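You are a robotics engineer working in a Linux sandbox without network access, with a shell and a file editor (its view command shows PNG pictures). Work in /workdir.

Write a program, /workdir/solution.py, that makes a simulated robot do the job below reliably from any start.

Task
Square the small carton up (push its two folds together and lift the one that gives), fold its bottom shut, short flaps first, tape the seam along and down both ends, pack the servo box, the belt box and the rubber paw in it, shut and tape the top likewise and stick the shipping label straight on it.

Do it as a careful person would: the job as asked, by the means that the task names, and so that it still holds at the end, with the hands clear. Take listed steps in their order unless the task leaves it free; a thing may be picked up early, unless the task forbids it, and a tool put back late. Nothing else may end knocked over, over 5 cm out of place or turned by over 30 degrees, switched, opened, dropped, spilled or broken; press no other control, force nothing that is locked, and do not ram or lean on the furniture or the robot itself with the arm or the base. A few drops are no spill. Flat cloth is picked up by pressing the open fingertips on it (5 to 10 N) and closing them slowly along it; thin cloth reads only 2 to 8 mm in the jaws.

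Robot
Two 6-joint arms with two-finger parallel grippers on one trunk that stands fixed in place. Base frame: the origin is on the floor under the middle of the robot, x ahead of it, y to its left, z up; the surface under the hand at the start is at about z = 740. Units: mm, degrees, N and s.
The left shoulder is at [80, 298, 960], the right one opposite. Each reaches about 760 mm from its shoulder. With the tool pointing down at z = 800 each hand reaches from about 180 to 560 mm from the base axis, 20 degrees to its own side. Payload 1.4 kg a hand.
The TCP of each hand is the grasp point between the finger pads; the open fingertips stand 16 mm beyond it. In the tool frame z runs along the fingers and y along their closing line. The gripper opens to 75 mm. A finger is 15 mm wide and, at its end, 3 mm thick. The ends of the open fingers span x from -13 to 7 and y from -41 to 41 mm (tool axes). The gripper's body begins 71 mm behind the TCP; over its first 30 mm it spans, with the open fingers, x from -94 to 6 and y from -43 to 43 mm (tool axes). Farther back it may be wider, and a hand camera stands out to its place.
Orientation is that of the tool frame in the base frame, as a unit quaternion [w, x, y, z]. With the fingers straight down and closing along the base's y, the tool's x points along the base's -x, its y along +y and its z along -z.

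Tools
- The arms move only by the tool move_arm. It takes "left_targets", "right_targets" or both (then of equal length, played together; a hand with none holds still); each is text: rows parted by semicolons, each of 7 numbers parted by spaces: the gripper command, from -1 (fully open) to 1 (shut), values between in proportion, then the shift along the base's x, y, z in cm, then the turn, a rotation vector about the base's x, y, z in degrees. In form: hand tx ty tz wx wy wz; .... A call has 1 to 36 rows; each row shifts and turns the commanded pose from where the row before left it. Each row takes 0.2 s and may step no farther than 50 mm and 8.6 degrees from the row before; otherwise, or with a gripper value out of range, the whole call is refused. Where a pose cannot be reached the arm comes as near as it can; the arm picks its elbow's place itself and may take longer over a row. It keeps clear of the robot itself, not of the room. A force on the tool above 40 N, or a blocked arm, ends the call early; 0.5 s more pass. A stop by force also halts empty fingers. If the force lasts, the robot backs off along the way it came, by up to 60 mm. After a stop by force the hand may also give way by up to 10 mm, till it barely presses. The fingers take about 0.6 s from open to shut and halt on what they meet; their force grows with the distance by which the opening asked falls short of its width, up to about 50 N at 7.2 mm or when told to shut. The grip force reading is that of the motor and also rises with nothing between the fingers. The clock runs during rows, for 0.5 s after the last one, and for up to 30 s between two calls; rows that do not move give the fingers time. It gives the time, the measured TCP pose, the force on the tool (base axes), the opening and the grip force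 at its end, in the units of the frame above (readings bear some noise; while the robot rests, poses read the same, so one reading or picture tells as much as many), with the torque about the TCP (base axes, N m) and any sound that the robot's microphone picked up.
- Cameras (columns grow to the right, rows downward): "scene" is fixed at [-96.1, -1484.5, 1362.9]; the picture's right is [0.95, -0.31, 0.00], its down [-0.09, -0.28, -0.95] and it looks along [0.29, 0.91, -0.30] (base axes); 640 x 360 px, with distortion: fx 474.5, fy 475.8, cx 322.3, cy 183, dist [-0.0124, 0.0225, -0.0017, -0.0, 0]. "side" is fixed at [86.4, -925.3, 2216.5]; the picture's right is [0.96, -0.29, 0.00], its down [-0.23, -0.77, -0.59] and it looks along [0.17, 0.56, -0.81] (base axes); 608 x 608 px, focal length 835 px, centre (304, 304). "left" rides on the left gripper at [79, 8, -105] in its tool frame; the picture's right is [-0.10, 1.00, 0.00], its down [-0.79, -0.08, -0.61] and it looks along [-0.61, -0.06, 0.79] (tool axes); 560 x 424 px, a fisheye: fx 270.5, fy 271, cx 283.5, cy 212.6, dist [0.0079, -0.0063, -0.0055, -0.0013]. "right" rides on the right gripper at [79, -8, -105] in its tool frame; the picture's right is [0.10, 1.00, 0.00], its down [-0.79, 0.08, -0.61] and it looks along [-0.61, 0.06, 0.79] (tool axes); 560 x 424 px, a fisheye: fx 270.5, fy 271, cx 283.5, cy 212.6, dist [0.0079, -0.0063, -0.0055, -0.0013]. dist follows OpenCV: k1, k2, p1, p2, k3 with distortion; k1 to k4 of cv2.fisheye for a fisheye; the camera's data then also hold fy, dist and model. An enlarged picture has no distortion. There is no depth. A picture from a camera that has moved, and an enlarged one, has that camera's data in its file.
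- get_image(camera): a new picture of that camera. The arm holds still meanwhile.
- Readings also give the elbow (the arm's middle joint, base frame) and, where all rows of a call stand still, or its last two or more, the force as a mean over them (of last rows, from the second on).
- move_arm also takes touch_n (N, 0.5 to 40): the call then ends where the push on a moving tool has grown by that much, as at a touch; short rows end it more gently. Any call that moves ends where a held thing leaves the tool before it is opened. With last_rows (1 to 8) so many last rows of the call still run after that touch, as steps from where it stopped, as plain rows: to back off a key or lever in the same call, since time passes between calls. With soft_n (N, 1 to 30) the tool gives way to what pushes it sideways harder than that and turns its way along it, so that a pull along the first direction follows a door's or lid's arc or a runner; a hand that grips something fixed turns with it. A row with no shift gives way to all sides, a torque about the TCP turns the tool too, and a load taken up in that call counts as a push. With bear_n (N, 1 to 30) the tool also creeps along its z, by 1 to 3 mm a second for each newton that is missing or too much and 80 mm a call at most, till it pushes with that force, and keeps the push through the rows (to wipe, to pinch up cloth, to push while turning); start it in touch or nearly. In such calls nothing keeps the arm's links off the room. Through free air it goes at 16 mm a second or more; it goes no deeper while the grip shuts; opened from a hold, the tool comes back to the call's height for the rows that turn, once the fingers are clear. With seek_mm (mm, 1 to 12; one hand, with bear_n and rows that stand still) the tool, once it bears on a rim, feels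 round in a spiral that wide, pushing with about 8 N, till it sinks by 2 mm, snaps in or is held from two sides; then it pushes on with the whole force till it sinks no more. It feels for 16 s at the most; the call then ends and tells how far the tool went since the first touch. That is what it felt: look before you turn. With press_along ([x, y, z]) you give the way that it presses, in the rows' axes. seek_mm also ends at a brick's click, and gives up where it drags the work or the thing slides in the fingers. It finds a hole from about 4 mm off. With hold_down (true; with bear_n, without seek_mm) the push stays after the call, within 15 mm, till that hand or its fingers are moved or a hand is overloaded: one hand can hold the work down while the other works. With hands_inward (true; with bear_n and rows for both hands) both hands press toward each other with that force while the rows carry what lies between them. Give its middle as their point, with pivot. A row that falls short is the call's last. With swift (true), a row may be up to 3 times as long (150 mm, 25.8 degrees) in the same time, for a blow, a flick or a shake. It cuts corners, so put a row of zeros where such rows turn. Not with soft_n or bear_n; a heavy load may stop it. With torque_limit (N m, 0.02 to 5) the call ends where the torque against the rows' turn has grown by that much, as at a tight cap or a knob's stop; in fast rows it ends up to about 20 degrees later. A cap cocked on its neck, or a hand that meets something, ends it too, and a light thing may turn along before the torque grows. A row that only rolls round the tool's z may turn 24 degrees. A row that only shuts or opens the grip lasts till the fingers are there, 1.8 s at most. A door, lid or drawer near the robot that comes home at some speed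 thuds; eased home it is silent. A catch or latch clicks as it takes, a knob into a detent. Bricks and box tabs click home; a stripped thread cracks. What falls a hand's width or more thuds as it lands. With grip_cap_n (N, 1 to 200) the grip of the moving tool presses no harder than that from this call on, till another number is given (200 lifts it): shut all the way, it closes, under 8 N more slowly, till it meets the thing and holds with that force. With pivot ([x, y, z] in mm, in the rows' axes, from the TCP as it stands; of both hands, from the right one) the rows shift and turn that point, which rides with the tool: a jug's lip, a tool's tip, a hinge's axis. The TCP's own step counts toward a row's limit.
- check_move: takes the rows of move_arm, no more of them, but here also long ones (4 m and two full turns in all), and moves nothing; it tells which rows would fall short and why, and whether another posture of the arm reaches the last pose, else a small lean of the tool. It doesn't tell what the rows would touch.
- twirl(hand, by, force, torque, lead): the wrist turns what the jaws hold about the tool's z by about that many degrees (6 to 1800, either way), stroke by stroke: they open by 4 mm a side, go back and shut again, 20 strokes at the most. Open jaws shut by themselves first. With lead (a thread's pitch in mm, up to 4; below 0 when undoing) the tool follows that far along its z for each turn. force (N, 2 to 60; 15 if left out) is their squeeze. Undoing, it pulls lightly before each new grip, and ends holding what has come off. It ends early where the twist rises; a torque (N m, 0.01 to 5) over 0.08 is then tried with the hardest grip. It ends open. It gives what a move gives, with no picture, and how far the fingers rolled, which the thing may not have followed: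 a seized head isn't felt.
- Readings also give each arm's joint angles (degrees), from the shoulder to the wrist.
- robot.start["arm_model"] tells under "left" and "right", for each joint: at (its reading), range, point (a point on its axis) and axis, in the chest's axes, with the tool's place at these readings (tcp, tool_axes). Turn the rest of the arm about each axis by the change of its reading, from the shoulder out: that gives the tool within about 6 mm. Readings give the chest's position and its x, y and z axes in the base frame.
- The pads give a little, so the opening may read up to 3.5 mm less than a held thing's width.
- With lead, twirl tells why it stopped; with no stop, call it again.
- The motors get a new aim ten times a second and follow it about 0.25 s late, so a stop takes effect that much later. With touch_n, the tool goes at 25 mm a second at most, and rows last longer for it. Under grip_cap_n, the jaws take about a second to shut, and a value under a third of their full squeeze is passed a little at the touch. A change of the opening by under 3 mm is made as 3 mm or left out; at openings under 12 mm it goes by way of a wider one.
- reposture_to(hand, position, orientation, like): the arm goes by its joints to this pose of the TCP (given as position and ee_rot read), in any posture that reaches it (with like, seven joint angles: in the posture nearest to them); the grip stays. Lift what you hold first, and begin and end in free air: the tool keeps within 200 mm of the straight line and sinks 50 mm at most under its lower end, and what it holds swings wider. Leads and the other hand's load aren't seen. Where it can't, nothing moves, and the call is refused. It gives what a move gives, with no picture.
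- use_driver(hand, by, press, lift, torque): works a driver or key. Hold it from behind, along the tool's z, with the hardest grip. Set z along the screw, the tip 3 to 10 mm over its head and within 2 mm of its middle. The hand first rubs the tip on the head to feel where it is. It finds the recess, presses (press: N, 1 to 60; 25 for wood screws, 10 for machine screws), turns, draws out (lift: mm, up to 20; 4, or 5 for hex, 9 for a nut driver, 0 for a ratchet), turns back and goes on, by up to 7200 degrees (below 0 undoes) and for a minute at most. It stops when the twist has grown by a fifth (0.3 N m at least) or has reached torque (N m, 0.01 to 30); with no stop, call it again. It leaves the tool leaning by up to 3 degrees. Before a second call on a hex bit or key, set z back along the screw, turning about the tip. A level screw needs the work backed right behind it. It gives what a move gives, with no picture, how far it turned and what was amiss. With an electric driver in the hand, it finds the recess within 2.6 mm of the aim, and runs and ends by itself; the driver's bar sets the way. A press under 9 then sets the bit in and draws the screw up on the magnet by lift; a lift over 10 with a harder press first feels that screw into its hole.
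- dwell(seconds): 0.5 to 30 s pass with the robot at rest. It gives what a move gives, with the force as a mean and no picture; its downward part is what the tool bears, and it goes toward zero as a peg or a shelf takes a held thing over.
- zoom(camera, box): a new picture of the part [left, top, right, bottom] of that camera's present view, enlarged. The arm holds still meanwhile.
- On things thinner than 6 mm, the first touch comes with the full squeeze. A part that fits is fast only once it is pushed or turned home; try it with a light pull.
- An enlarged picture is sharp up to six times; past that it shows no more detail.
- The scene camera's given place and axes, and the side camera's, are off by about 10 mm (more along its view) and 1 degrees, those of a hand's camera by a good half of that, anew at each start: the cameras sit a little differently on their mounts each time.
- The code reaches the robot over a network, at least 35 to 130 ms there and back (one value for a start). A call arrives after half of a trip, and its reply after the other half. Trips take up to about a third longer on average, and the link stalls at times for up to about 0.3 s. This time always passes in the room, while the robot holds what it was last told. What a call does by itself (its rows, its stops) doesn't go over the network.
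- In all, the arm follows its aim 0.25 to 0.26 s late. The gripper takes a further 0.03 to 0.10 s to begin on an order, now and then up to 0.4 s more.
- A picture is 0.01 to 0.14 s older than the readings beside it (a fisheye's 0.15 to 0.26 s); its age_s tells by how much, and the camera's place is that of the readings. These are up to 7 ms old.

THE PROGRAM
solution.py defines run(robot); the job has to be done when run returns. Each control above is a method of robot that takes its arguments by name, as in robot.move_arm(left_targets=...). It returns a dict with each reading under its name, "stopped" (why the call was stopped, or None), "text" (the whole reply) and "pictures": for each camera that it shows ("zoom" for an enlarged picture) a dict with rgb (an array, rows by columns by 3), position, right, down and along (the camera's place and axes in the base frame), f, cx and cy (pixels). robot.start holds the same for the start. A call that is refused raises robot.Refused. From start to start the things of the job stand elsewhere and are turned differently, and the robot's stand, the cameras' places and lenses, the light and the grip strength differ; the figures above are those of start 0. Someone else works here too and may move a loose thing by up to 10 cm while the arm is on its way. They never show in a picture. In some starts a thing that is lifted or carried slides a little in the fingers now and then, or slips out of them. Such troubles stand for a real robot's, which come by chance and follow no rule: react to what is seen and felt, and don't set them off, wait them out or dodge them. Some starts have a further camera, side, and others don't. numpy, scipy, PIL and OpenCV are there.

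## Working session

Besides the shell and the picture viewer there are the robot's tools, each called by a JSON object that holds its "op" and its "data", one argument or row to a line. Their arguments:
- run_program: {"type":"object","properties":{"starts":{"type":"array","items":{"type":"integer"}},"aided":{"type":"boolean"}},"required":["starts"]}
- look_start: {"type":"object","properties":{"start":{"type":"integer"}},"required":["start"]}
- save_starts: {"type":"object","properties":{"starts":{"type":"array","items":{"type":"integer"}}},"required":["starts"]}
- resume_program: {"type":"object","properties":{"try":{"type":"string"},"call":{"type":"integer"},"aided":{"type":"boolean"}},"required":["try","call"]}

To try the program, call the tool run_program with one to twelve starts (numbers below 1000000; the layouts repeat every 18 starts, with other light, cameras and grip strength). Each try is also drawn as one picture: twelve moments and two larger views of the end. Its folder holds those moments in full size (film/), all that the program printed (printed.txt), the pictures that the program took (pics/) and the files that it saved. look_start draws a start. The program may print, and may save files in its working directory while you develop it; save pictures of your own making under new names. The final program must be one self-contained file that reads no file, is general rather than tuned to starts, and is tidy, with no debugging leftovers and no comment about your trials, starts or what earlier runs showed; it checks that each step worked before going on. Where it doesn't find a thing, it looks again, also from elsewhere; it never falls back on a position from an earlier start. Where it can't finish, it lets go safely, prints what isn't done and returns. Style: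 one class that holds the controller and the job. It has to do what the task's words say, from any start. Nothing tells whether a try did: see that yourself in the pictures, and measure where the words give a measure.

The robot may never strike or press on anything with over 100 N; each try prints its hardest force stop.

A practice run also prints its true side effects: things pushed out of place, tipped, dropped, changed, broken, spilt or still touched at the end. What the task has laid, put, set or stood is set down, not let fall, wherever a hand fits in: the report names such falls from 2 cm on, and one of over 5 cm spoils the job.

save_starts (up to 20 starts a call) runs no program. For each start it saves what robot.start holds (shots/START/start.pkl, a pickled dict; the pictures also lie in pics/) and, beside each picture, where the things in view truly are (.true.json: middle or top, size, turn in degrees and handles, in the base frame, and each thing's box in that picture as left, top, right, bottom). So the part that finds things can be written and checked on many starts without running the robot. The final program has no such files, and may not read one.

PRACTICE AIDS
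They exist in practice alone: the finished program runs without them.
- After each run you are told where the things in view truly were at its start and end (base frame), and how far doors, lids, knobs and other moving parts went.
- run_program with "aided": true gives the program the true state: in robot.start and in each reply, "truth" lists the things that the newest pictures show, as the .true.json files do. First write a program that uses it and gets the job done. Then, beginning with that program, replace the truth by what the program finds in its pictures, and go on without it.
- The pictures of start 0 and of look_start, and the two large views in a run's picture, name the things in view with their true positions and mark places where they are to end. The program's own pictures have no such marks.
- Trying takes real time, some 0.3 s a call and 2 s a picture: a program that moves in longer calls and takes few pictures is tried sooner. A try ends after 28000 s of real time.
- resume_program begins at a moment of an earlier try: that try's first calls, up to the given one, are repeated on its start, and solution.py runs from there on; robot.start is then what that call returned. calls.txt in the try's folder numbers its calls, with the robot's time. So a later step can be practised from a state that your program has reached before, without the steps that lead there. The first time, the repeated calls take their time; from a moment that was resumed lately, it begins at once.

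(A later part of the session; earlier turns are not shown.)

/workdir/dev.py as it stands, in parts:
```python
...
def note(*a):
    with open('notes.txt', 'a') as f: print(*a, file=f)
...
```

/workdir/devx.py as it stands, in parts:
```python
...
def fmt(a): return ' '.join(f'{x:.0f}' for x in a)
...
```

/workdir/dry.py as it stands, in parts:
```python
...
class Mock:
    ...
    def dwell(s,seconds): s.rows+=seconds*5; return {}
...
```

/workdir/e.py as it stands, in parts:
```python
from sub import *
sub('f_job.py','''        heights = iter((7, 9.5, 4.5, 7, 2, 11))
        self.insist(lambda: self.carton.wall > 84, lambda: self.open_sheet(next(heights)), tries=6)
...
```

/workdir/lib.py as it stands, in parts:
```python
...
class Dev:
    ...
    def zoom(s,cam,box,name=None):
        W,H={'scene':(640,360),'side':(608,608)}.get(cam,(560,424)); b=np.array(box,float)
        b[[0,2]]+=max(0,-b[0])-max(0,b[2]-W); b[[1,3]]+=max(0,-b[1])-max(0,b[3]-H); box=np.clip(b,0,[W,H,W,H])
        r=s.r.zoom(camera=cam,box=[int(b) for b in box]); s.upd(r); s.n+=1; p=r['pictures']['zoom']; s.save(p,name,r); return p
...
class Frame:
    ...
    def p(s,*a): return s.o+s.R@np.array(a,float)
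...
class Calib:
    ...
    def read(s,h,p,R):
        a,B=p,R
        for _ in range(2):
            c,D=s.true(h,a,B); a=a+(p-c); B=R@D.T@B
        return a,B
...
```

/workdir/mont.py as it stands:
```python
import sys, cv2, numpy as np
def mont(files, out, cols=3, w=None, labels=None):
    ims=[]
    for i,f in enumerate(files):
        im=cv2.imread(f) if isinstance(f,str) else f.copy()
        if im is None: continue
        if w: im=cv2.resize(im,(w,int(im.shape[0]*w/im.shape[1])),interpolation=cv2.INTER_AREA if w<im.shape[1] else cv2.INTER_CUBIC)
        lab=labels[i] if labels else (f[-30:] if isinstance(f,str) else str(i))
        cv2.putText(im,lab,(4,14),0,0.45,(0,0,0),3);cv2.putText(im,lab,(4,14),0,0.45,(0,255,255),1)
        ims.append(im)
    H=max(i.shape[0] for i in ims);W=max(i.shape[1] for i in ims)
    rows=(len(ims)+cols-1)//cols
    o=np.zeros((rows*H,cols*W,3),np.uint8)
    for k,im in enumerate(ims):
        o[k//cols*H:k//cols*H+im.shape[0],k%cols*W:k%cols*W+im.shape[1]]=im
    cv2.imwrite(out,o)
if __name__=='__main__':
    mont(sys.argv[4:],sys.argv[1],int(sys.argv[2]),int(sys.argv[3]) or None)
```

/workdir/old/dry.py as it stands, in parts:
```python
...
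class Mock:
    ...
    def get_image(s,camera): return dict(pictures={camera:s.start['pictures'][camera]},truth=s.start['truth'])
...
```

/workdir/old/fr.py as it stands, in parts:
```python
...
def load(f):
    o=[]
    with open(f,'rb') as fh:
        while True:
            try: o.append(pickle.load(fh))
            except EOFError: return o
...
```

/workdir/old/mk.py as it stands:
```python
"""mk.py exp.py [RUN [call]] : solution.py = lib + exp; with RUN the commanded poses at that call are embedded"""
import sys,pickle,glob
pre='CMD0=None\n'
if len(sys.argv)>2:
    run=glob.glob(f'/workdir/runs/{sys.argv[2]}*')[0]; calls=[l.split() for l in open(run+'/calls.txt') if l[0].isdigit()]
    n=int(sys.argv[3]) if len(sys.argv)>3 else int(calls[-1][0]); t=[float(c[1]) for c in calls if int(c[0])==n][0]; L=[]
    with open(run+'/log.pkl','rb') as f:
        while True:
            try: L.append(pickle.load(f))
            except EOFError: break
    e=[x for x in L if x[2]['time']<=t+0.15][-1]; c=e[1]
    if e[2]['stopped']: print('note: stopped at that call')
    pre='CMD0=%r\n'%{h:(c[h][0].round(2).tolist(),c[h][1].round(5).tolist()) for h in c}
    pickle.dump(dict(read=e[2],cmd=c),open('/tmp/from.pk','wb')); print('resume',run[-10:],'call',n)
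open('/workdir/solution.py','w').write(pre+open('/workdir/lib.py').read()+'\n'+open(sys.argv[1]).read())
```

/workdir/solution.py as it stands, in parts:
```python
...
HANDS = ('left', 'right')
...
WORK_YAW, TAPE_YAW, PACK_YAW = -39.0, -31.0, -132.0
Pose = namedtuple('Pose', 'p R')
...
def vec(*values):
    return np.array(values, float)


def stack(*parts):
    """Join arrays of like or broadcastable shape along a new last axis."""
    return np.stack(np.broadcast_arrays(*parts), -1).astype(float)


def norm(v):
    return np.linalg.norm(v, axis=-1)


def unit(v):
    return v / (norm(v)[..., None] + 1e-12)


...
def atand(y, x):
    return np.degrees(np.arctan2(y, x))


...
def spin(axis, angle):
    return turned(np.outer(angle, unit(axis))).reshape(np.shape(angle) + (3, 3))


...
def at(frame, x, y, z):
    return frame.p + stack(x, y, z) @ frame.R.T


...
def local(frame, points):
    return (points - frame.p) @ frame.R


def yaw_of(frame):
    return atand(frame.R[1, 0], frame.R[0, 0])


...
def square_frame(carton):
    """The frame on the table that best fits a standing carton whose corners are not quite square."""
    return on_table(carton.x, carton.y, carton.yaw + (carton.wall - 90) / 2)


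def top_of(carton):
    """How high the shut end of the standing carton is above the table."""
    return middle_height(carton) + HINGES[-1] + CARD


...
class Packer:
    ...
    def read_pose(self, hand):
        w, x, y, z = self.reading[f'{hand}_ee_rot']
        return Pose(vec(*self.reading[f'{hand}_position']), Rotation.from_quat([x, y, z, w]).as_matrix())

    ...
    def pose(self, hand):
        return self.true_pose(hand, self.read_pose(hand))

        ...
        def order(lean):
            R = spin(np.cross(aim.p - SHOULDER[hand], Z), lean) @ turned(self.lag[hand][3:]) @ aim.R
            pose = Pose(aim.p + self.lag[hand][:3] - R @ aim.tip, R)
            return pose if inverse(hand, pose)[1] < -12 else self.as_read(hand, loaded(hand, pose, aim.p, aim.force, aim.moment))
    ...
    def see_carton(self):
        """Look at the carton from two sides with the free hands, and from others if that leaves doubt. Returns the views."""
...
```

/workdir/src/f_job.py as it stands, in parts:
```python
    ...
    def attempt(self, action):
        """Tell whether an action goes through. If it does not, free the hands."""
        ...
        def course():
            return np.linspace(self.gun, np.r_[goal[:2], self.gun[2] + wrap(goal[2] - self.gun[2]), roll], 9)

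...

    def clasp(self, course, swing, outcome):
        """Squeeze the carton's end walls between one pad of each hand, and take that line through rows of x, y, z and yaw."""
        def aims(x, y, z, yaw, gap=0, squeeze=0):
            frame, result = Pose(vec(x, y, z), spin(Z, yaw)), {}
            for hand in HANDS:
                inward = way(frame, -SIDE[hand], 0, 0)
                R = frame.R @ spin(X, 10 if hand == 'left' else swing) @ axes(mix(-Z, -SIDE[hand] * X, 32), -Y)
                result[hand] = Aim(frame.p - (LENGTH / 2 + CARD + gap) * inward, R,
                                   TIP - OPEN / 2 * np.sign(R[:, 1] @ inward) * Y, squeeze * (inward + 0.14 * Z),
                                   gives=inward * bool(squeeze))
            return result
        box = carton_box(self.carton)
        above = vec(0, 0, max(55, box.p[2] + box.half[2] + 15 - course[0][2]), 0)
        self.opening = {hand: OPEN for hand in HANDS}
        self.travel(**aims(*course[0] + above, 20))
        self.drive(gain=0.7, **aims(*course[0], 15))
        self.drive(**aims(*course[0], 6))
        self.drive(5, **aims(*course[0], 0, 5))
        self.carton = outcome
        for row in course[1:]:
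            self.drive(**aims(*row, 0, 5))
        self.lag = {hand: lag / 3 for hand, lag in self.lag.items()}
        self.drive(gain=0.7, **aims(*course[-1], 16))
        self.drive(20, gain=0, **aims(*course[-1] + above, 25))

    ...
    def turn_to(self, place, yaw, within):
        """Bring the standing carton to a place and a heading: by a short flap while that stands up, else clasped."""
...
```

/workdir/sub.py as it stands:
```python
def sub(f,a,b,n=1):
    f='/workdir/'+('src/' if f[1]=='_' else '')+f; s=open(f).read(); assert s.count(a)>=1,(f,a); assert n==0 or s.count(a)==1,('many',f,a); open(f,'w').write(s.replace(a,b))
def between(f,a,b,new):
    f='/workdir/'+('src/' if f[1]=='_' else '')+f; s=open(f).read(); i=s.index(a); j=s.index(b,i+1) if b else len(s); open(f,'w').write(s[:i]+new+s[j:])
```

```bash
cd /workdir && sed -n 412,460p runs/099_start146/calls.txt | awk '{printf "%s %s %s | ", $1,$2,substr($4,1,4)}'; echo; grep -c repo runs/099_start1*/calls.txt; cat mk.py; cat dev.py | head -120; ls runs/100_start146
```

```text
412 913.4 move | 413 918.1 move | 414 918.2 get_ | 415 918.3 get_ | 416 923.8 move | 417 923.9 get_ | 418 928.4 move | 419 928.5 get_ | 420 933.5 move | 421 941.3 move | 422 943.9 move | 423 945.5 move | 424 946.6 move | 425 949.2 move | 426 950.1 move | 427 951.1 move | 428 952.1 move | 429 953.2 move | 430 954.0 move | 431 955.6 move | 432 957.1 move | 433 960.3 move | 434 965.1 move | 435 965.2 get_ | 436 965.4 get_ | 437 970.6 move | 438 974.3 move | 439 978.1 move | 440 979.7 move | 441 980.6 move | 442 983.2 move | 443 984.6 move | 444 986.5 move | 445 988.3 move | 446 989.5 move | 447 990.9 move | 448 992.6 move | 449 994.2 move | 450 995.6 move | 451 996.9 move | 452 998.6 move | 453 1000.0 move | 454 1002.5 move | 455 1008.1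 move | 456 1008.3 get_ | 457 1008.4 get_ | 458 1019.5 move | 459 1023.4 move | 460 1026.8 move | 
runs/099_start144/calls.txt:6
runs/099_start145/calls.txt:10
runs/099_start146/calls.txt:11
runs/099_start147/calls.txt:12
runs/099_start148/calls.txt:11
runs/099_start149/calls.txt:2
runs/099_start150/calls.txt:3
runs/099_start151/calls.txt:4
runs/099_start152/calls.txt:5
runs/099_start153/calls.txt:6
"""mk.py [final] [to=N] [from=RUN:STEP] [x=extra.py] [key=value] : builds solution.py"""
import sys,glob,base64,zlib,pickle,os
src=''.join(open(f).read() for f in sorted(glob.glob('/workdir/src/*.py')))
if 'final' not in sys.argv:
    O=dict(a.split('=',1) for a in sys.argv[1:] if '=' in a); O={k:int(v) if v.isdigit() else v for k,v in O.items()}
    if 'from' in O:
        r,k=O['from'].split(':'); run=glob.glob(f'/workdir/runs/{r}*')[0]; b=open(f'{run}/state_{k}.pk','rb').read(); O['state']=base64.b64encode(zlib.compress(b)).decode()
        print('resume',os.path.basename(run),'call',pickle.loads(b)['_n'],'t',pickle.loads(b)['reading']['time'])
    src+=f'\n\nOPT = {O!r}\n'+open('/workdir/dev.py').read()+open('/workdir/devx.py').read()+(open('/workdir/'+O['x']).read() if 'x' in O else '')
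    src+='''
def run(robot):
    d = Dev(robot)
    try: d.work()
    finally: d.index = getattr(d, 'end', 0); d.save('end'); note('end call', d.robot.n, 't', d.reading['time'], 'cpu', round(time.process_time()))
'''
open('/workdir/solution.py','w').write(src); compile(src,'solution.py','exec')


# ======================= development wrapper (never part of the final program) =======================
import base64, pickle, time, traceback, zlib
np.set_printoptions(precision=1, suppress=True, linewidth=200)
def enc(o):
    if isinstance(o, tuple) and hasattr(o, '_fields'): return {'__nt': type(o).__name__, 'v': [enc(x) for x in o]}
    if isinstance(o, SimpleNamespace): return {'__ns': enc(vars(o))}
    if isinstance(o, dict): return {k: enc(v) for k, v in o.items()}
    if isinstance(o, (list, tuple)): return type(o)(enc(x) for x in o)
    return o
def dec(o):
    if isinstance(o, dict):
        if '__nt' in o: return globals()[o['__nt']](*[dec(x) for x in o['v']])
        if '__ns' in o: return SimpleNamespace(**dec(o['__ns']))
        return {k: dec(v) for k, v in o.items()}
    if isinstance(o, (list, tuple)): return type(o)(dec(x) for x in o)
    return o
def dump(name, o):
    with open(name, 'ab') as f: pickle.dump(enc(o), f)
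class Proxy:
    def __init__(s, robot): s.r = robot; s.start = robot.start; s.Refused = robot.Refused; s.n = 0; s.truth = {}; s.fresh = []; s.up(robot.start); s.tag = ''
    def up(s, r):
        if r.get('truth') is not None:
            s.fresh = r['truth']
            for t in r['truth']: s.truth[t['name'].replace('small carton ', '')] = t
    def __getattr__(s, name):
        def call(**k):
            r = getattr(s.r, name)(**k); s.n += 1; s.up(r); s.last = r
            dump('calls.pk', dict(n=s.n, name=name, tag=s.tag, args=k, reply={a: b for a, b in r.items() if a not in ('pictures', 'truth')}))
            return r
        return call
def note(*a):
    with open('notes.txt', 'a') as f: print(*a, file=f)
class Base(Packer):
    def __init__(s, robot):
        robot = Proxy(robot)
        if 'right_position' not in robot.start: robot.start = robot.r.dwell(seconds=0.5); extra = 1
        else: extra = 0
        super().__init__(robot); s.index = 0
        if OPT.get('state'):
            st = dec(pickle.loads(zlib.decompress(base64.b64decode(OPT['state'])))); robot.n = st.pop('_n') + extra; robot.truth = st.pop('_truth'); s.__dict__.update(st); s.held = {}; vars(s).pop('put_back', 0)
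    def save(s, name):
        st = {k: v for k, v in vars(s).items() if k not in ('robot', 'views', 'points', 'held', 'to_pack')}; st['reading'] = {k: v for k, v in s.reading.items() if k not in ('pictures', 'truth')}
        st['_n'] = s.robot.n; st['_truth'] = s.robot.truth; dump(f'state_{name}.pk', st)
    def picture(s, hand, **k):
        v = super().picture(hand, **k)
        dump('views.pk', dict(n=s.robot.n, tag=s.robot.tag, view={k: x for k, x in vars(v).items() if k not in ('rgb', 'tint', 'edges')} | {'clear': cv2.imencode('.png', v.clear)[1]}, truth=s.robot.fresh, carton=s.carton)); v.n = s.robot.n
        return v
    def shot(s, name, target=None, w=100, cam='scene'):
        """a debugging picture from a fixed camera"""
        if OPT.get('dry'): return
        if 'fixed' not in vars(s): s.fixed = {}
        if cam not in s.fixed: s.fixed[cam] = {k: v for k, v in s.robot.get_image(camera=cam)['pictures'][cam].items() if k != 'rgb'}
        c = s.fixed[cam]; d = (vec(420, -70, 850) if target is None else target) - c['position']; W, H = (640, 360) if cam == 'scene' else (608, 608)
        u = vec(d @ c['right'], d @ c['down']) / (d @ c['along']) * c['f'] + (c['cx'], c['cy']); w = min(W / 2, w * c['f'] / (d @ c['along']) * 3.3); b = np.r_[u - (w, w * H / W), u + (w, w * H / W)]
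        b[[0, 2]] += max(0, -b[0]) - max(0, b[2] - W); b[[1, 3]] += max(0, -b[1]) - max(0, b[3] - H)
        cv2.imwrite(f'{s.robot.n:03d}_{name}.jpg', s.robot.zoom(camera=cam, box=[int(x) for x in np.clip(b, 0, [W, H, W, H])])['pictures']['zoom']['rgb'][:, :, ::-1]); note(s.robot.n, name, s.true_line())
    def true_line(s):
        T = s.robot.truth; g = lambda k: round(T[k]['now']) if k in T else '?'; c = T.get('small carton', {})
        return f"wall {g('left wall')} " + ' '.join(e[0] + ' ' + ' '.join(str(g(f'{w} {e} flap')) for w in ('left', 'right', 'front', 'back')) for e in ('bottom', 'top')) + f" {c.get('centre')} {c.get('yaw')} {c.get('tilt')}"
    def steps(s):
        def wrapped(i, name, step):
            def go():
                s.robot.tag = name; s.index = i; s.save(str(i)); note(f'== {i} {name} call {s.robot.n} t {s.reading["time"]} cpu {time.process_time():.0f}')
                try: return step()
                except BaseException: note(traceback.format_exc()); raise
            return go
        L = [(n, wrapped(i, n, f)) for i, (n, f) in enumerate(super().steps())]
        s.end = min(len(L), OPT.get('to', 99) + 1)
        return L[s.index:s.end]
047_s0.jpg
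062_s1.jpg
140_s2.jpg
190_s3.jpg
221_s4.jpg
235_s5.jpg
315_s6.jpg
370_s7.jpg
458_s8.jpg
497_s9.jpg
calls.pk
calls.txt
film
film.png
fits.pk
moves.txt
notes.txt
pics
printed.txt
solution.py
state_0.pk
state_1.pk
state_2.pk
state_3.pk
state_4.pk
state_5.pk
state_6.pk
state_7.pk
state_8.pk
state_9.pk
state_end.pk
survey.pk
views.pk
```

```bash
cd /workdir && cat > stub.py <<'E'
import numpy as np, cv2
def run(robot):
    print(robot.start['text'][:1500])
    for cam in ('scene','side','left','right'):
        try:
            r=robot.get_image(camera=cam)
        except Exception as e:
            print(cam,e); continue
        for t in r.get('truth') or []:
            if t['name'] in ('small carton',): print(cam,t)
        if cam in ('scene','side'):
            c=r['pictures'][cam]; d=np.array([400,-90,850.])-c['position']; W,H=(640,360) if cam=='scene' else (608,608)
            u=np.array([d@c['right'],d@c['down']])/(d@c['along'])*c['f']+(c['cx'],c['cy']); w=min(W/2,100*c['f']/(d@c['along'])*3.3)
            b=np.r_[u-(w,w*H/W),u+(w,w*H/W)]
            robot.zoom(camera=cam,box=[int(x) for x in np.clip(b,0,[W,H,W,H])])
E
cp stub.py solution.py
```

```text
(no output)
```

{"op": "resume_program", "data": {
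  "try": "099_start146",
  "call": 445,
  "aided": true
}}

```text
start 146: the program ran to its end; ended at 989 s after 6 calls; force stops 0; side effects: none; picture: runs/101_start146/film.png
truly, at the start (base frame, mm): small carton middle [511.0, -93.0, 742.0], turned -179.0 degrees; servo box middle [440.0, 171.0, 764.0], turned 150.0 degrees; small carton inside top [510.0, -51.0, 818.0], turned -179.0 degrees; belt box middle [352.0, 130.0, 761.0], turned 145.0 degrees; rubber paw middle [352.0, 225.0, 764.0], turned -33.0 degrees; shipping label middle [552.0, 205.0, 815.0], turned -90.0 degrees; small carton back wall middle [361.0, -97.0, 751.0], turned to 178.0 degrees (shut 90.0, open 0.0); small carton back bottom flap middle [359.0, -11.0, 751.0], turned to 0.0 degrees (shut 90.0, open 0.0); small carton right bottom flap middle [324.0, -15.0, 744.0], turned to -0.0 degrees (shut 90.0, open 0.0); small carton back top flap middle [363.0, -183.0, 751.0], turned to 0.0 degrees (shut 90.0, open 0.0); small carton right top flap middle [328.0, -180.0, 744.0], turned to -0.0 degrees (shut 90.0, open 0.0); small carton front bottom flap middle [509.0, -7.0, 742.0], turned to 0.0 degrees (shut 90.0, open 0.0); small carton left wall middle [546.0, -92.0, 748.0], turned to 2.0 degrees (shut 90.0, open 0.0); small carton front top flap middle [513.0, -179.0, 742.0], turned to 0.0 degrees (shut 90.0, open 0.0); small carton left bottom flap middle [544.0, -10.0, 748.0], turned to 0.0 degrees (shut 90.0, open 0.0); order board middle [376.0, 167.0, 744.0], turned 147.0 degrees
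truly, at the end (base frame, mm): small carton middle [307.0, -222.0, 864.0], turned -44.0 degrees; servo box middle [440.0, 171.0, 764.0], turned 150.0 degrees; small carton inside top [361.0, -167.0, 906.0], turned -44.0 degrees; belt box middle [352.0, 130.0, 761.0], turned 145.0 degrees; rubber paw middle [352.0, 225.0, 764.0], turned -33.0 degrees; shipping label middle [552.0, 205.0, 815.0], turned -90.0 degrees; small carton front bottom flap middle [334.0, -195.0, 912.0], turned to 90.4 degrees (shut 90.0, open 0.0); small carton left bottom flap middle [309.0, -119.0, 903.0], turned to 98.6 degrees (shut 90.0, open 0.0); small carton right bottom flap middle [418.0, -220.0, 902.0], turned to 99.0 degrees (shut 90.0, open 0.0); small carton right wall middle [444.0, -247.0, 864.0], turned to 87.4 degrees (shut 90.0, open 0.0); small carton back bottom flap middle [392.0, -144.0, 912.0], turned to 90.4 degrees (shut 90.0, open 0.0); small carton left wall middle [283.0, -92.0, 864.0], turned to 87.4 degrees (shut 90.0, open 0.0); small carton front top flap middle [308.0, -222.0, 778.0], turned to 0.5 degrees (shut 90.0, open 0.0); small carton back wall middle [419.0, -116.0, 864.0], turned to 92.6 degrees (shut 90.0, open 0.0); small carton right top flap middle [444.0, -247.0, 782.0], turned to -0.0 degrees (shut 90.0, open 0.0); small carton left top flap middle [283.0, -92.0, 782.0], turned to 0.0 degrees (shut 90.0, open 0.0)
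truly, parts that move: small carton back wall turns from 90 (shut) to 0 (open) degrees: 178 at the start, 45 to 178 on the way, 92.6 at the end; small carton back bottom flap turns from 90 (shut) to 0 (open) degrees: 0 at the start, -14.5 to 90.6 on the way, 90.4 at the end; small carton right bottom flap turns from 90 (shut) to 0 (open) degrees: -0 at the start, -3.8 to 170.9 on the way, 99 at the end; small carton back top flap turns from 90 (shut) to 0 (open) degrees: 0 at the start, -0.4 to 3.9 on the way, 1.1 at the end; small carton right top flap turns from 90 (shut) to 0 (open) degrees: -0 at the start, -0.1 to -0 on the way, -0 at the end; small carton front bottom flap turns from 90 (shut) to 0 (open) degrees: 0 at the start, -19.2 to 90.6 on the way, 90.4 at the end; small carton left wall turns from 90 (shut) to 0 (open) degrees: 2 at the start, 2 to 135 on the way, 87.4 at the end; small carton front top flap turns from 90 (shut) to 0 (open) degrees: 0 at the start, -1.2 to 2.3 on the way, 0.5 at the end
time: 988.3
left_position: [264.2, -187.2, 1001.3]
left_ee_rot: [0.204, -0.337, 0.869, -0.3]
left_wrist_force: [-1.1, 5.2, -1.4]
left_moment: [-0.05, 0.01, -0.01]
left_width: 75.0
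left_finger_force: 0.2
left_joint angles: [70.1, 22.5, 0.0, 84.5, 36.3, 113.2, 104.9]
left_elbow: [101.1, 185.9, 1204.1]
right_position: [341.5, -289.8, 965.9]
right_ee_rot: [0.248, -0.411, 0.783, 0.395]
right_wrist_force: [1.7, -0.6, 1.1]
right_moment: [-0.03, 0.04, -0.01]
right_width: 75.0
right_finger_force: 0.1
right_joint angles: [-19.9, 16.2, 0.0, 99.7, 85.4, 37.4, -86.0]
right_elbow: [147.9, -332.0, 1213.8]
left joints allow a turn about the tool's z of: [230.0, -10.0]
right joints allow a turn about the tool's z of: [210.0, -30.0]
chest position: [-0.0, 0.0, 960.0]
chest axes: [[1.0, 0.0, 0.0], [0.0, 1.0, 0.0], [0.0, 0.0, 1.0]]
scene {'name': 'small carton', 'centre': [307.0, -222.0, 864.0], 'size': [220.0, 96.0, 4.0], 'yaw': -44.0, 'tilt': 90, 'foot_top_z': [816.0, 912.0]}
side {'name': 'small carton', 'centre': [307.0, -222.0, 864.0], 'size': [220.0, 96.0, 4.0], 'yaw': -44.0, 'tilt': 90, 'foot_top_z': [816.0, 912.0]}
left {'name': 'small carton', 'centre': [307.0, -222.0, 864.0], 'size': [220.0, 96.0, 4.0], 'yaw': -44.0, 'tilt': 90, 'foot_top_z': [816.0, 912.0]}
right {'name': 'small carton', 'centre': [307.0, -222.0, 864.0], 'size': [220.0, 96.0, 4.0], 'yaw': -44.0, 'tilt': 90, 'foot_top_z': [816.0, 912.0]}
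```

```bash
cd /workdir && ls runs/101_start146/pics runs/101_start146/film; python3 mont.py v/a.png 3 560 runs/101_start146/pics/*zoom*.png $(ls runs/101_start146/pics/*left.png | tail -1) $(ls runs/101_start146/pics/*right.png | tail -1) runs/099_start146/pics/484_left.png runs/099_start146/pics/485_right.png; python3 - <<'E'
import pickle
f=open('/workdir/runs/100_start146/calls.pk','rb')
while True:
    try: c=pickle.load(f)
    except EOFError: break
    if c['tag'].startswith('tip') and c['name']=='move_arm':
        r=c['reply']; print(c['n'],r['time'],r['left_position'],r['left_wrist_force'],r['right_position'],r['right_wrist_force'])
E
```

```text
runs/101_start146/film:
00_0s.png
01_31s.png
02_79s.png
03_127s.png
04_192s.png
05_241s.png
06_346s.png
07_431s.png
08_593s.png
09_731s.png
10_952s.png
11_989s.png

runs/101_start146/pics:
496_scene.json
496_scene.png
497_zoom.json
497_zoom.png
498_side.json
498_side.png
499_zoom.json
499_zoom.png
500_left.json
500_left.png
501_right.json
501_right.png
460 975.1 [323.3, -69.8, 994.8] [-1.1, -1.1, 0.7] [505.9, -279.3, 955.2] [-2.9, 1.2, 0.3]
461 983.0 [323.5, -69.7, 994.2] [-0.4, 0.9, -1.1] [497.0, -200.9, 972.7] [-4.6, 0.4, -1.8]
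462 984.8 [323.6, -69.7, 994.1] [-1.1, 0.2, -0.1] [509.6, -184.8, 970.9] [-3.0, 0.5, -1.6]
463 986.5 [329.5, -74.5, 941.1] [-0.8, -0.7, 1.6] [508.3, -182.5, 922.9] [1.0, -0.7, 0.3]
464 987.3 [335.6, -72.9, 929.3] [-2.6, 2.2, 0.0] [503.6, -179.4, 921.7] [-4.5, -0.1, 0.1]
465 990.0 [345.6, -80.4, 938.2] [-6.8, 6.4, -0.5] [492.1, -172.0, 920.8] [7.5, -2.6, 4.2]
466 990.8 [344.5, -79.8, 939.0] [-5.7, 4.9, -1.8] [490.5, -171.2, 921.7] [9.2, -1.5, 2.6]
467 991.8 [346.8, -81.9, 940.0] [-2.1, -2.0, 0.4] [488.8, -177.9, 923.2] [6.5, -1.9, 0.7]
468 992.9 [352.5, -76.2, 938.4] [-5.4, 3.5, -0.5] [479.7, -192.3, 928.3] [-0.4, -1.5, -0.9]
469 993.9 [357.8, -73.1, 939.6] [-1.2, 1.1, -0.6] [474.0, -200.8, 929.5] [3.2, -2.7, -1.0]
470 994.7 [358.6, -74.0, 938.8] [-3.4, 2.2, -1.0] [474.0, -202.5, 931.0] [3.7, -2.2, 0.1]
471 996.4 [346.8, -61.0, 932.8] [1.9, -2.5, 0.0] [486.0, -214.0, 928.2] [-6.8, 2.2, -1.3]
472 997.7 [339.2, -52.1, 983.3] [-0.9, 1.4, -3.0] [491.9, -222.3, 966.1] [0.3, 0.5, -1.1]
473 1001.1 [353.9, 34.8, 1061.9] [-0.4, -0.1, -0.9] [491.9, -222.4, 966.3] [2.7, -0.9, 0.7]
474 1006.2 [353.9, 34.9, 1062.0] [0.4, -1.5, -0.1] [340.9, -197.7, 1090.6] [1.3, -0.1, 0.6]
477 1011.4 [354.0, 35.1, 1062.0] [0.0, -0.5, 0.3] [359.1, -360.5, 964.1] [-0.3, 0.4, 1.5]
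478 1015.2 [299.7, -90.9, 994.9] [-1.3, 1.7, -1.0] [359.0, -360.5, 963.9] [0.8, 0.9, 1.3]
479 1019.1 [299.7, -91.2, 995.1] [-1.0, 2.4, -0.8] [444.8, -261.0, 981.6] [-1.0, -0.6, -0.1]
480 1020.7 [303.8, -98.6, 944.6] [0.7, 0.3, 1.1] [443.9, -258.6, 931.4] [-0.5, 0.0, 1.2]
481 1021.5 [307.1, -102.6, 934.2] [-1.6, 3.7, -0.7] [436.8, -249.3, 916.6] [2.2, -1.6, 0.0]
482 1024.2 [318.8, -111.9, 945.8] [-5.6, 4.8, -1.5] [433.3, -242.4, 926.6] [6.1, -4.5, -1.0]
483 1025.6 [341.8, -91.6, 953.6] [-3.8, 3.8, -2.6] [455.5, -222.3, 954.2] [-2.3, -1.6, -2.1]
484 1027.5 [294.9, -133.5, 974.6] [-5.0, 7.7, -1.8] [411.8, -262.3, 956.0] [5.2, -2.2, -0.6]
485 1029.4 [248.5, -179.0, 981.2] [-2.5, 6.3, -0.9] [362.6, -306.0, 958.9] [5.3, -4.9, -0.5]
486 1030.6 [267.6, -163.7, 984.8] [-2.2, 0.3, 1.7] [384.4, -288.8, 969.5] [1.0, -2.2, -1.4]
487 1032.2 [304.4, -129.3, 986.8] [-0.8, -1.7, 2.9] [418.6, -258.6, 973.4] [0.1, -2.0, -0.5]
488 1033.9 [340.9, -93.8, 977.6] [0.0, -2.1, 2.5] [452.8, -226.9, 969.3] [0.5, -2.6, -0.7]
489 1035.5 [376.0, -58.8, 957.1] [-1.7, 1.2, 0.6] [489.4, -191.8, 948.7] [-3.2, -2.2, -0.2]
490 1036.9 [401.1, -32.5, 939.3] [-4.2, 3.4, 0.6] [513.7, -166.7, 925.8] [-3.7, -1.9, -1.3]
491 1038.2 [415.2, -18.5, 917.3] [-2.1, 1.5, 1.4] [528.5, -152.1, 905.3] [-1.7, -3.0, -0.4]
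492 1039.9 [402.1, -6.2, 908.8] [0.3, -0.5, -0.4] [537.4, -165.9, 903.8] [-4.6, 0.8, -0.2]
493 1041.1 [395.3, 2.8, 961.3] [-1.3, -0.8, -2.7] [543.6, -175.3, 941.3] [5.8, -1.7, 0.4]
494 1043.8 [354.6, 31.2, 1044.2] [0.5, -0.1, -0.6] [543.9, -176.0, 942.0] [2.9, 0.4, -0.1]
495 1049.1 [354.8, 31.3, 1044.7] [0.2, -0.9, -0.8] [357.9, -202.6, 1068.0] [2.1, -0.6, 1.5]
```

View /workdir/v/a.png

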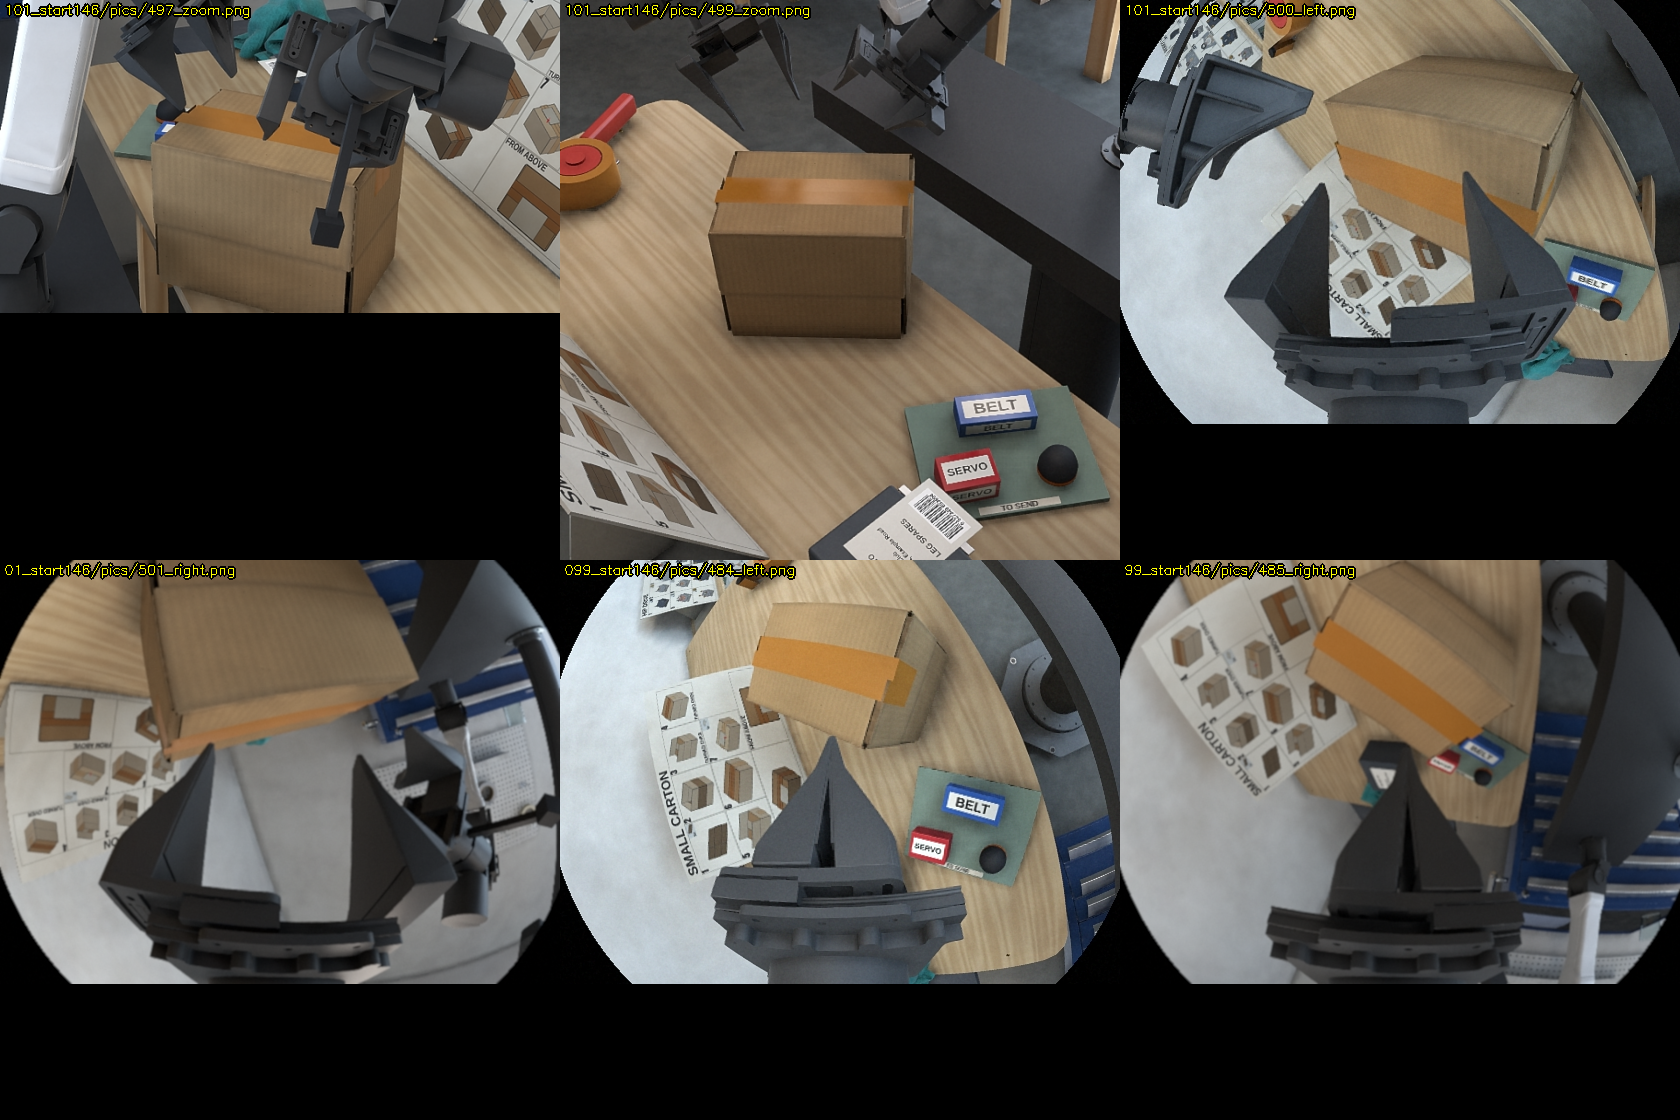

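```bash
cd /workdir && cp old/final_099.py solution.py; cat devx.py | head -90; grep -n "tip" runs/100_start146/moves.txt | head -40 | cut -c1-260
```

```text
def true_numbers(T, c):
    """the carton's numbers from truth, for the posture that c claims"""
    t = T['small carton']; g = lambda k: T[k]['now'] if k in T else np.nan
    a = next((v for v in (g('left wall'), g('right wall'), 180 - g('back wall')) if not np.isnan(v)), 90); F = on_table(*t['centre'][:2], t['yaw'])
    if not c.shut: p = at(F, 76 * cosd(a), 0 if c.lying else 76.75 * sind(a), 0); fl = [g(f'{w} bottom flap') for w in ('left', 'right', 'front', 'back')]
    else: a = 180 - a; p = at(F, -76 * cosd(a), 0 if c.lying else -76.75 * sind(a), 0); fl = [g(f'{w} top flap') for w in ('left', 'right', 'back', 'front')]
    return np.r_[p[:2], t['yaw'], a, fl]
def fmt(a): return ' '.join(f'{x:.0f}' for x in a)
class Dev(Base):
    def calibrate(s, views):
        points = super().calibrate(views); dump('survey.pk', dict(errors=s.errors, points=points, poses=[(v.n, v.p, v.R) for v in views])); return points
    def take_stock(s, *a):
        super().take_stock(*a); note('bench', s.bench, 'gun', s.gun, 'carton', fmt(s.carton[:3]))
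    def fit_carton(s, views, *a, **k):
        before = s.carton; t = time.process_time(); score = super().fit_carton(views, *a, **k); n = carton_numbers(s.carton)
        dump('fits.pk', dict(views=[v.n for v in views], before=before, after=s.carton, score=score, truth=dict(s.robot.truth), tag=s.robot.tag, wood=s.wood))
        tr = f' true {fmt(true_numbers(s.robot.truth, s.carton))} z {s.robot.truth["small carton"]["centre"][2]:.0f}' if 'small carton' in s.robot.truth else ''
        note(s.robot.n, f'  carton {score:.2f} guess {fmt(carton_numbers(before))} fit {fmt(n)}{tr} {time.process_time() - t:.1f}s'); return score
    def fit_gun(s, views, *a):
        ok = super().fit_gun(views, *a); t = s.robot.truth.get('red tape gun'); note(s.robot.n, '  gun', ok, fmt(s.gun), t and (t['centre'], t['yaw'], t['tilt'])); return ok
    def gun_in_hand(s, held):
        h = super().gun_in_hand(held); note(s.robot.n, '  in hand', h.p - held.p, rotvec(h.R @ held.R.T), h is held); return h
    def drive(s, *a, **k):
        try: m = super().drive(*a, **k)
        except BaseException as e:
            with open('moves.txt', 'a') as f: print(s.robot.n, 'FAILED', e, file=f)
            raise
        with open('moves.txt', 'a') as f:
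            fr = sys._getframe(1); fr = fr.f_back if fr.f_code.co_name in ('settle', 'roll', 'swing') else fr
            print(s.robot.n, fr.f_code.co_name, *[f"| {h[0]} at {fmt(at(s.pose(h), *(k[h][-1] if isinstance(k[h], list) else k[h]).tip))} miss {fmt(m[h])} lag {fmt(s.lag[h])} F {fmt(s.reading[h + '_wrist_force'])} w {s.width(h):.1f}" for h in m], s.heard, file=f)
        return m
    def steps(s):
        def shown(i, name, step):
            def go():
                try: step()
                finally:
                    if OPT.get('shots', 1): s.shot(f's{s.index}')
            return go
        return [(n, shown(i, n, f)) for i, (n, f) in enumerate(super().steps())]
import sys
_Dev = Dev
class Dev(_Dev):
    def spot(s, view, thing, near, within):
        ok = super().spot(view, thing, near, within); t = s.robot.truth.get(thing.name.replace('label', 'shipping label')); g = s.sights.get(thing.name)
        note(s.robot.n, '  spot', thing.name, ok, ok and f'{fmt(g.p)} {yaw_of(g):.1f} {g.size}', t and (t['centre'], t['yaw'], t['tilt'])); return ok
    def see_tape(s):
        super().see_tape(); note(s.robot.n, '  tape seen', s.carton.taped, s.sealed)
    def let_go(s):
        note(s.robot.n, '  TROUBLE', str(sys.exc_info()[1])[:150], [f.name for f in traceback.extract_tb(sys.exc_info()[2]) if f.name not in ('go', 'drive', 'play', '<lambda>', 'insist')][-3:]); super().let_go()
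```

```bash
cd /workdir && cat > tp.py <<'E'
import glob,re,sys
for d in sorted(glob.glob('runs/09[2-8]*')+glob.glob('runs/10*')):
    try: N=open(d+'/notes.txt').read(); M=open(d+'/moves.txt').read().splitlines()
    except OSError: continue
    m=re.search(r'== 9 .*?call (\d+)',N); m2=re.search(r'== 10 .*?call (\d+)',N)
    if not m: continue
    a=int(m[1]); b=int(m2[1]) if m2 else 9999
    rows=[l for l in M if a<int(l.split()[0])<=b and l.split()[1]=='clasp']
    groups=[]
    for l in rows:
        n=int(l.split()[0])
        if groups and n-int(groups[-1][-1].split()[0])<3: groups[-1].append(l)
        else: groups.append([l])
    for g in groups:
        if len(g)<13: continue
        def f(l):
            return [list(map(int,x.split())) for x in re.findall(r'miss ([-\d ]+?) lag',l)]
        print(d[5:],g[0].split()[0],' | '.join(' '.join(f'{v[2]:3d}' for v in f(l)) for l in g[:7]), '|| gap', ' '.join(str(round(sum((x-y)**2 for x,y in zip(*[list(map(int,p.split())) for p in re.findall(r'at ([-\d ]+?) miss',l)]))**.5)) for l in g[1:12]))
E
python3 tp.py
```

```text
093_start120 471  -5  -3 |   6  10 |  -2   3 |   8  -6 |  -4   4 |  -2   2 |  -1  -4 || gap 245 226 224 226 227 226 225 224 224 223 223
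093_start121 388  -6  -4 |   4   8 |  -3   2 |   6  -4 |  -5   5 |  -1   1 |   0  -3 || gap 245 224 224 225 226 225 225 224 223 222 221
097_start130 440  -4  -7 |   5   6 |  -2   4 |   9  -6 |  -4   5 |  -2   3 |   2  -3 || gap 244 220 220 221 221 220 221 221 221 221 221
097_start131 379  -5  -8 |   5   8 |  -4   3 |   9  -7 |  -5   3 |  -1   2 |   0  -4 || gap 245 218 220 219 218 218 219 219 219 219 219
097_start132 382  -5  -2 |   6   8 |  -4   0 |   6  -5 |  -3   3 |  -2   0 |   0  -4 || gap 245 221 221 221 222 222 221 221 222 221 221
097_start133 379  -2  -5 |   5   8 |  -2   1 |   7  -5 |  -3   3 |  -1   3 |   0  -3 || gap 242 222 222 223 222 221 222 221 222 221 221
097_start134 384  -2  -7 |   6  10 |  -6   3 |   7  -6 |  -5   4 |  -3  -2 |  -3  -3 || gap 244 218 218 218 216 216 217 217 219 219 219
097_start135 386  -1  -8 |   4   9 |  -2   4 |   8  -7 |  -3   5 |  -2   1 |   0  -4 || gap 243 223 223 224 224 224 224 223 223 223 222
097_start136 402  -4  -3 |   5   9 |  -2   2 |   9  -7 |  -5   3 |  -1   2 |   4  -3 || gap 245 225 224 226 225 225 224 224 224 223 224
097_start137 397  -5  -3 |   6   9 |  -3   1 |  10  -7 |  -3   3 |  -2   1 |   0  -2 || gap 245 223 223 224 224 223 223 223 222 222 222
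097_start138 400  -2  -5 |   5   8 |  -1   3 |   9  -5 |  -4   4 |  -1   1 |   1  -4 || gap 244 226 225 226 227 226 225 225 224 222 221
097_start139 387  -4  -5 |   5   7 |  -2   3 |   8  -5 |  -5   5 |  -2   2 |   0  -4 || gap 245 224 224 226 227 227 226 225 224 224 222
098_start130 451  -5  -6 |   6   9 |  -5   3 |   8  -7 |  -5   4 |  -2   0 |   2  -4 || gap 243 221 221 222 221 221 221 221 222 222 222
098_start136 404  -6  -4 |   5  10 |  -4   2 |   8  -6 |  -3   3 |  -2   1 |  -1  -4 || gap 247 224 225 226 225 226 224 224 224 223 224
098_start140 428  -5  -5 |   5   9 |  -4   5 |   8  -7 |  -4   4 |  -3   3 |  -1  -4 || gap 245 221 221 221 221 221 221 221 221 221 220
098_start141 389  -1  -6 |   5   9 |  -5   3 |   5  -6 |  -4   5 |  -2   2 |  -1  -4 || gap 242 221 222 221 222 221 221 221 221 221 221
098_start142 401  -6  -1 |   4  10 |  -3   1 |   9  -6 |  -4   4 |  -2   1 |  -1  -3 || gap 244 224 223 224 224 224 224 224 223 223 222
098_start143 397  -5  -6 |   5  12 |  -4   1 |   9  -7 |  -5   3 |  -3   1 |  -1  -4 || gap 243 222 222 222 222 222 222 222 222 221 221
100_start146 480  -5  -4 |   4  12 |  -6   2 |   7  -6 |  -5   2 |  -4   1 |  -2  -3 || gap 243 219 219 219 219 219 219 220 221 220 219
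```

```bash
cd /workdir && cat > x8.py <<'E'
_Dev8 = Dev
class Dev(_Dev8):
    def snap(s, tag):
        r = s.robot.get_image(camera='side'); T = s.robot.truth
        g = lambda k: vec(*T[k]['centre'])
        a, b = g('left wall'), g('right wall'); ex = unit(b - a); ez = unit((g('front bottom flap') + g('back bottom flap')) / 2 - (a + b) / 2); ez = unit(ez - ex * (ez @ ex))
        F = Pose((a + b) / 2, stack(ex, np.cross(ez, ex), ez))
        tips = [local(F, at(s.pose(h), *s.tips[h])) for h in HANDS]
        note(s.robot.n, tag, 'mid z', F.p[2], 'tip', round(atand(norm(ez[:2]), ez[2])), 'roll', round(atand(ex[2], norm(ex[:2])), 1), 'pads', *[fmt(t) + ' |' for t in tips])
    def drive(s, *a, **k):
        m = super().drive(*a, **k)
        if getattr(s, 'watch', 0) and sys._getframe(1).f_code.co_name == 'clasp':
            s.tips = {h: k[h].tip for h in HANDS}; s.count += 1
            if 3 <= s.count <= s.watch: s.snap(f'  stage {s.count}')
        return m
    def trial(s, squeeze, depth, off):
        s.turn_to(s.bench, WORK_YAW - 6, 6); note('TRIAL', squeeze, depth, off)
        frame, height = square_frame(s.carton), top_of(s.carton); slide = vec(0, -150, 0)
        rows = ((0, 0, 0), (10, 0, 0), (15, 0.5, 0), (21, 1, 0), (21, 0.5, 0), (15, 0, 0), (7, 0, 0), (0, 0, 0))
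        s.watch, s.count = 6, 0
        s.clasp([np.r_[at(frame, *vec(0, 77, up) + share * slide + spin(X, -angle) @ vec(0, -77 - off, height - depth)), yaw_of(frame)] for angle, share, up in rows], 42, s.carton, squeeze)
        s.watch = 0; s.see_carton()
    def work(s):
        s.reading = s.robot.dwell(seconds=0.5)
        for hand in HANDS:
            s.order[hand] = order = s.read_pose(hand); x, y, z, w = Rotation.from_matrix(order.R).as_quat().tolist()
            s.reading = s.robot.reposture_to(hand=hand, position=order.p.tolist(), orientation=[w, x, y, z], like=s.reading[f'{hand}_joint angles'])
        s.see_carton()
        for t in eval(OPT['trials']): s.attempt(lambda: s.trial(*t))
E
python3 - <<'E'
from sub import *
sub('f_job.py',"def clasp(self, course, swing, outcome):","def clasp(self, course, swing, outcome, force=5):")
sub('f_job.py',"self.drive(5, **aims(*course[0], 0, 5))","self.drive(5, **aims(*course[0], 0, force))")
sub('f_job.py',"self.drive(**aims(*row, 0, 5))","self.drive(**aims(*row, 0, force))")
E
python3 mk.py from=100_start146:9 x=x8.py "trials=[(5,17,57),(5,17,57),(7,17,57),(5,23,55),(7,23,55),(5,17,57)]"; cp solution.py /tmp/exp.py
```

```text
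resume 100_start146 call 459 t 969.9
```

{"op": "resume_program", "data": {
  "try": "099_start146",
  "call": 436,
  "aided": true
}}

```text
start 146: the program ran to its end; ended at 1790 s after 329 calls; force stops 0; side effects: parcel left top is still touched; picture: runs/102_start146/film.png
truly, at the start (base frame, mm): small carton middle [511.0, -93.0, 742.0], turned -179.0 degrees; servo box middle [440.0, 171.0, 764.0], turned 150.0 degrees; small carton inside top [510.0, -51.0, 818.0], turned -179.0 degrees; belt box middle [352.0, 130.0, 761.0], turned 145.0 degrees; rubber paw middle [352.0, 225.0, 764.0], turned -33.0 degrees; shipping label middle [552.0, 205.0, 815.0], turned -90.0 degrees; small carton back wall middle [361.0, -97.0, 751.0], turned to 178.0 degrees (shut 90.0, open 0.0); small carton back bottom flap middle [359.0, -11.0, 751.0], turned to 0.0 degrees (shut 90.0, open 0.0); small carton right bottom flap middle [324.0, -15.0, 744.0], turned to -0.0 degrees (shut 90.0, open 0.0); small carton back top flap middle [363.0, -183.0, 751.0], turned to 0.0 degrees (shut 90.0, open 0.0); small carton right top flap middle [328.0, -180.0, 744.0], turned to -0.0 degrees (shut 90.0, open 0.0); small carton front bottom flap middle [509.0, -7.0, 742.0], turned to 0.0 degrees (shut 90.0, open 0.0); small carton left wall middle [546.0, -92.0, 748.0], turned to 2.0 degrees (shut 90.0, open 0.0); small carton front top flap middle [513.0, -179.0, 742.0], turned to 0.0 degrees (shut 90.0, open 0.0); small carton left bottom flap middle [544.0, -10.0, 748.0], turned to 0.0 degrees (shut 90.0, open 0.0); order board middle [376.0, 167.0, 744.0], turned 147.0 degrees
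truly, at the end (base frame, mm): small carton middle [322.0, 23.0, 895.0], turned -48.0 degrees; servo box middle [441.0, 173.0, 764.0], turned 149.0 degrees; small carton inside top [354.0, 52.0, 819.0], turned -48.0 degrees; belt box middle [352.0, 134.0, 761.0], turned 144.0 degrees; rubber paw middle [354.0, 229.0, 764.0], turned -34.0 degrees; shipping label middle [552.0, 205.0, 815.0], turned -90.0 degrees; small carton front bottom flap middle [359.0, 56.0, 857.0], turned to 89.1 degrees (shut 90.0, open 0.0); small carton front top flap middle [258.0, -35.0, 895.0], turned to 0.3 degrees (shut 90.0, open 0.0); small carton left bottom flap middle [304.0, 102.0, 820.0], turned to 97.1 degrees (shut 90.0, open 0.0); small carton right bottom flap middle [403.0, -8.0, 817.0], turned to 97.5 degrees (shut 90.0, open 0.0); small carton right wall middle [400.0, -62.0, 818.0], turned to 87.4 degrees (shut 90.0, open 0.0); small carton left wall middle [250.0, 104.0, 818.0], turned to 87.4 degrees (shut 90.0, open 0.0); small carton back bottom flap middle [364.0, 52.0, 780.0], turned to 87.2 degrees (shut 90.0, open 0.0); small carton right top flap middle [338.0, -117.0, 819.0], turned to 1.2 degrees (shut 90.0, open 0.0); small carton left top flap middle [189.0, 48.0, 818.0], turned to 1.9 degrees (shut 90.0, open 0.0); order board middle [377.0, 171.0, 744.0], turned 146.0 degrees
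truly, parts that move: small carton back wall turns from 90 (shut) to 0 (open) degrees: 178 at the start, 45 to 178 on the way, 92.6 at the end; small carton back bottom flap turns from 90 (shut) to 0 (open) degrees: 0 at the start, -14.5 to 90.6 on the way, 87.2 at the end; small carton right bottom flap turns from 90 (shut) to 0 (open) degrees: -0 at the start, -3.8 to 170.9 on the way, 97.5 at the end; small carton back top flap turns from 90 (shut) to 0 (open) degrees: 0 at the start, -0.4 to 3.9 on the way, 0.7 at the end; small carton right top flap turns from 90 (shut) to 0 (open) degrees: -0 at the start, -0.1 to 1.4 on the way, 1.2 at the end; small carton front bottom flap turns from 90 (shut) to 0 (open) degrees: 0 at the start, -19.2 to 90.6 on the way, 89.1 at the end; small carton left wall turns from 90 (shut) to 0 (open) degrees: 2 at the start, 2 to 135 on the way, 87.4 at the end; small carton front top flap turns from 90 (shut) to 0 (open) degrees: 0 at the start, -1.2 to 2.3 on the way, 0.3 at the end
Trouble: 3 tries did not do it.
Trouble: 3 tries did not do it.
Trouble: 3 tries did not do it.
Trouble: 3 tries did not do it.
Trouble: 3 tries did not do it.
```

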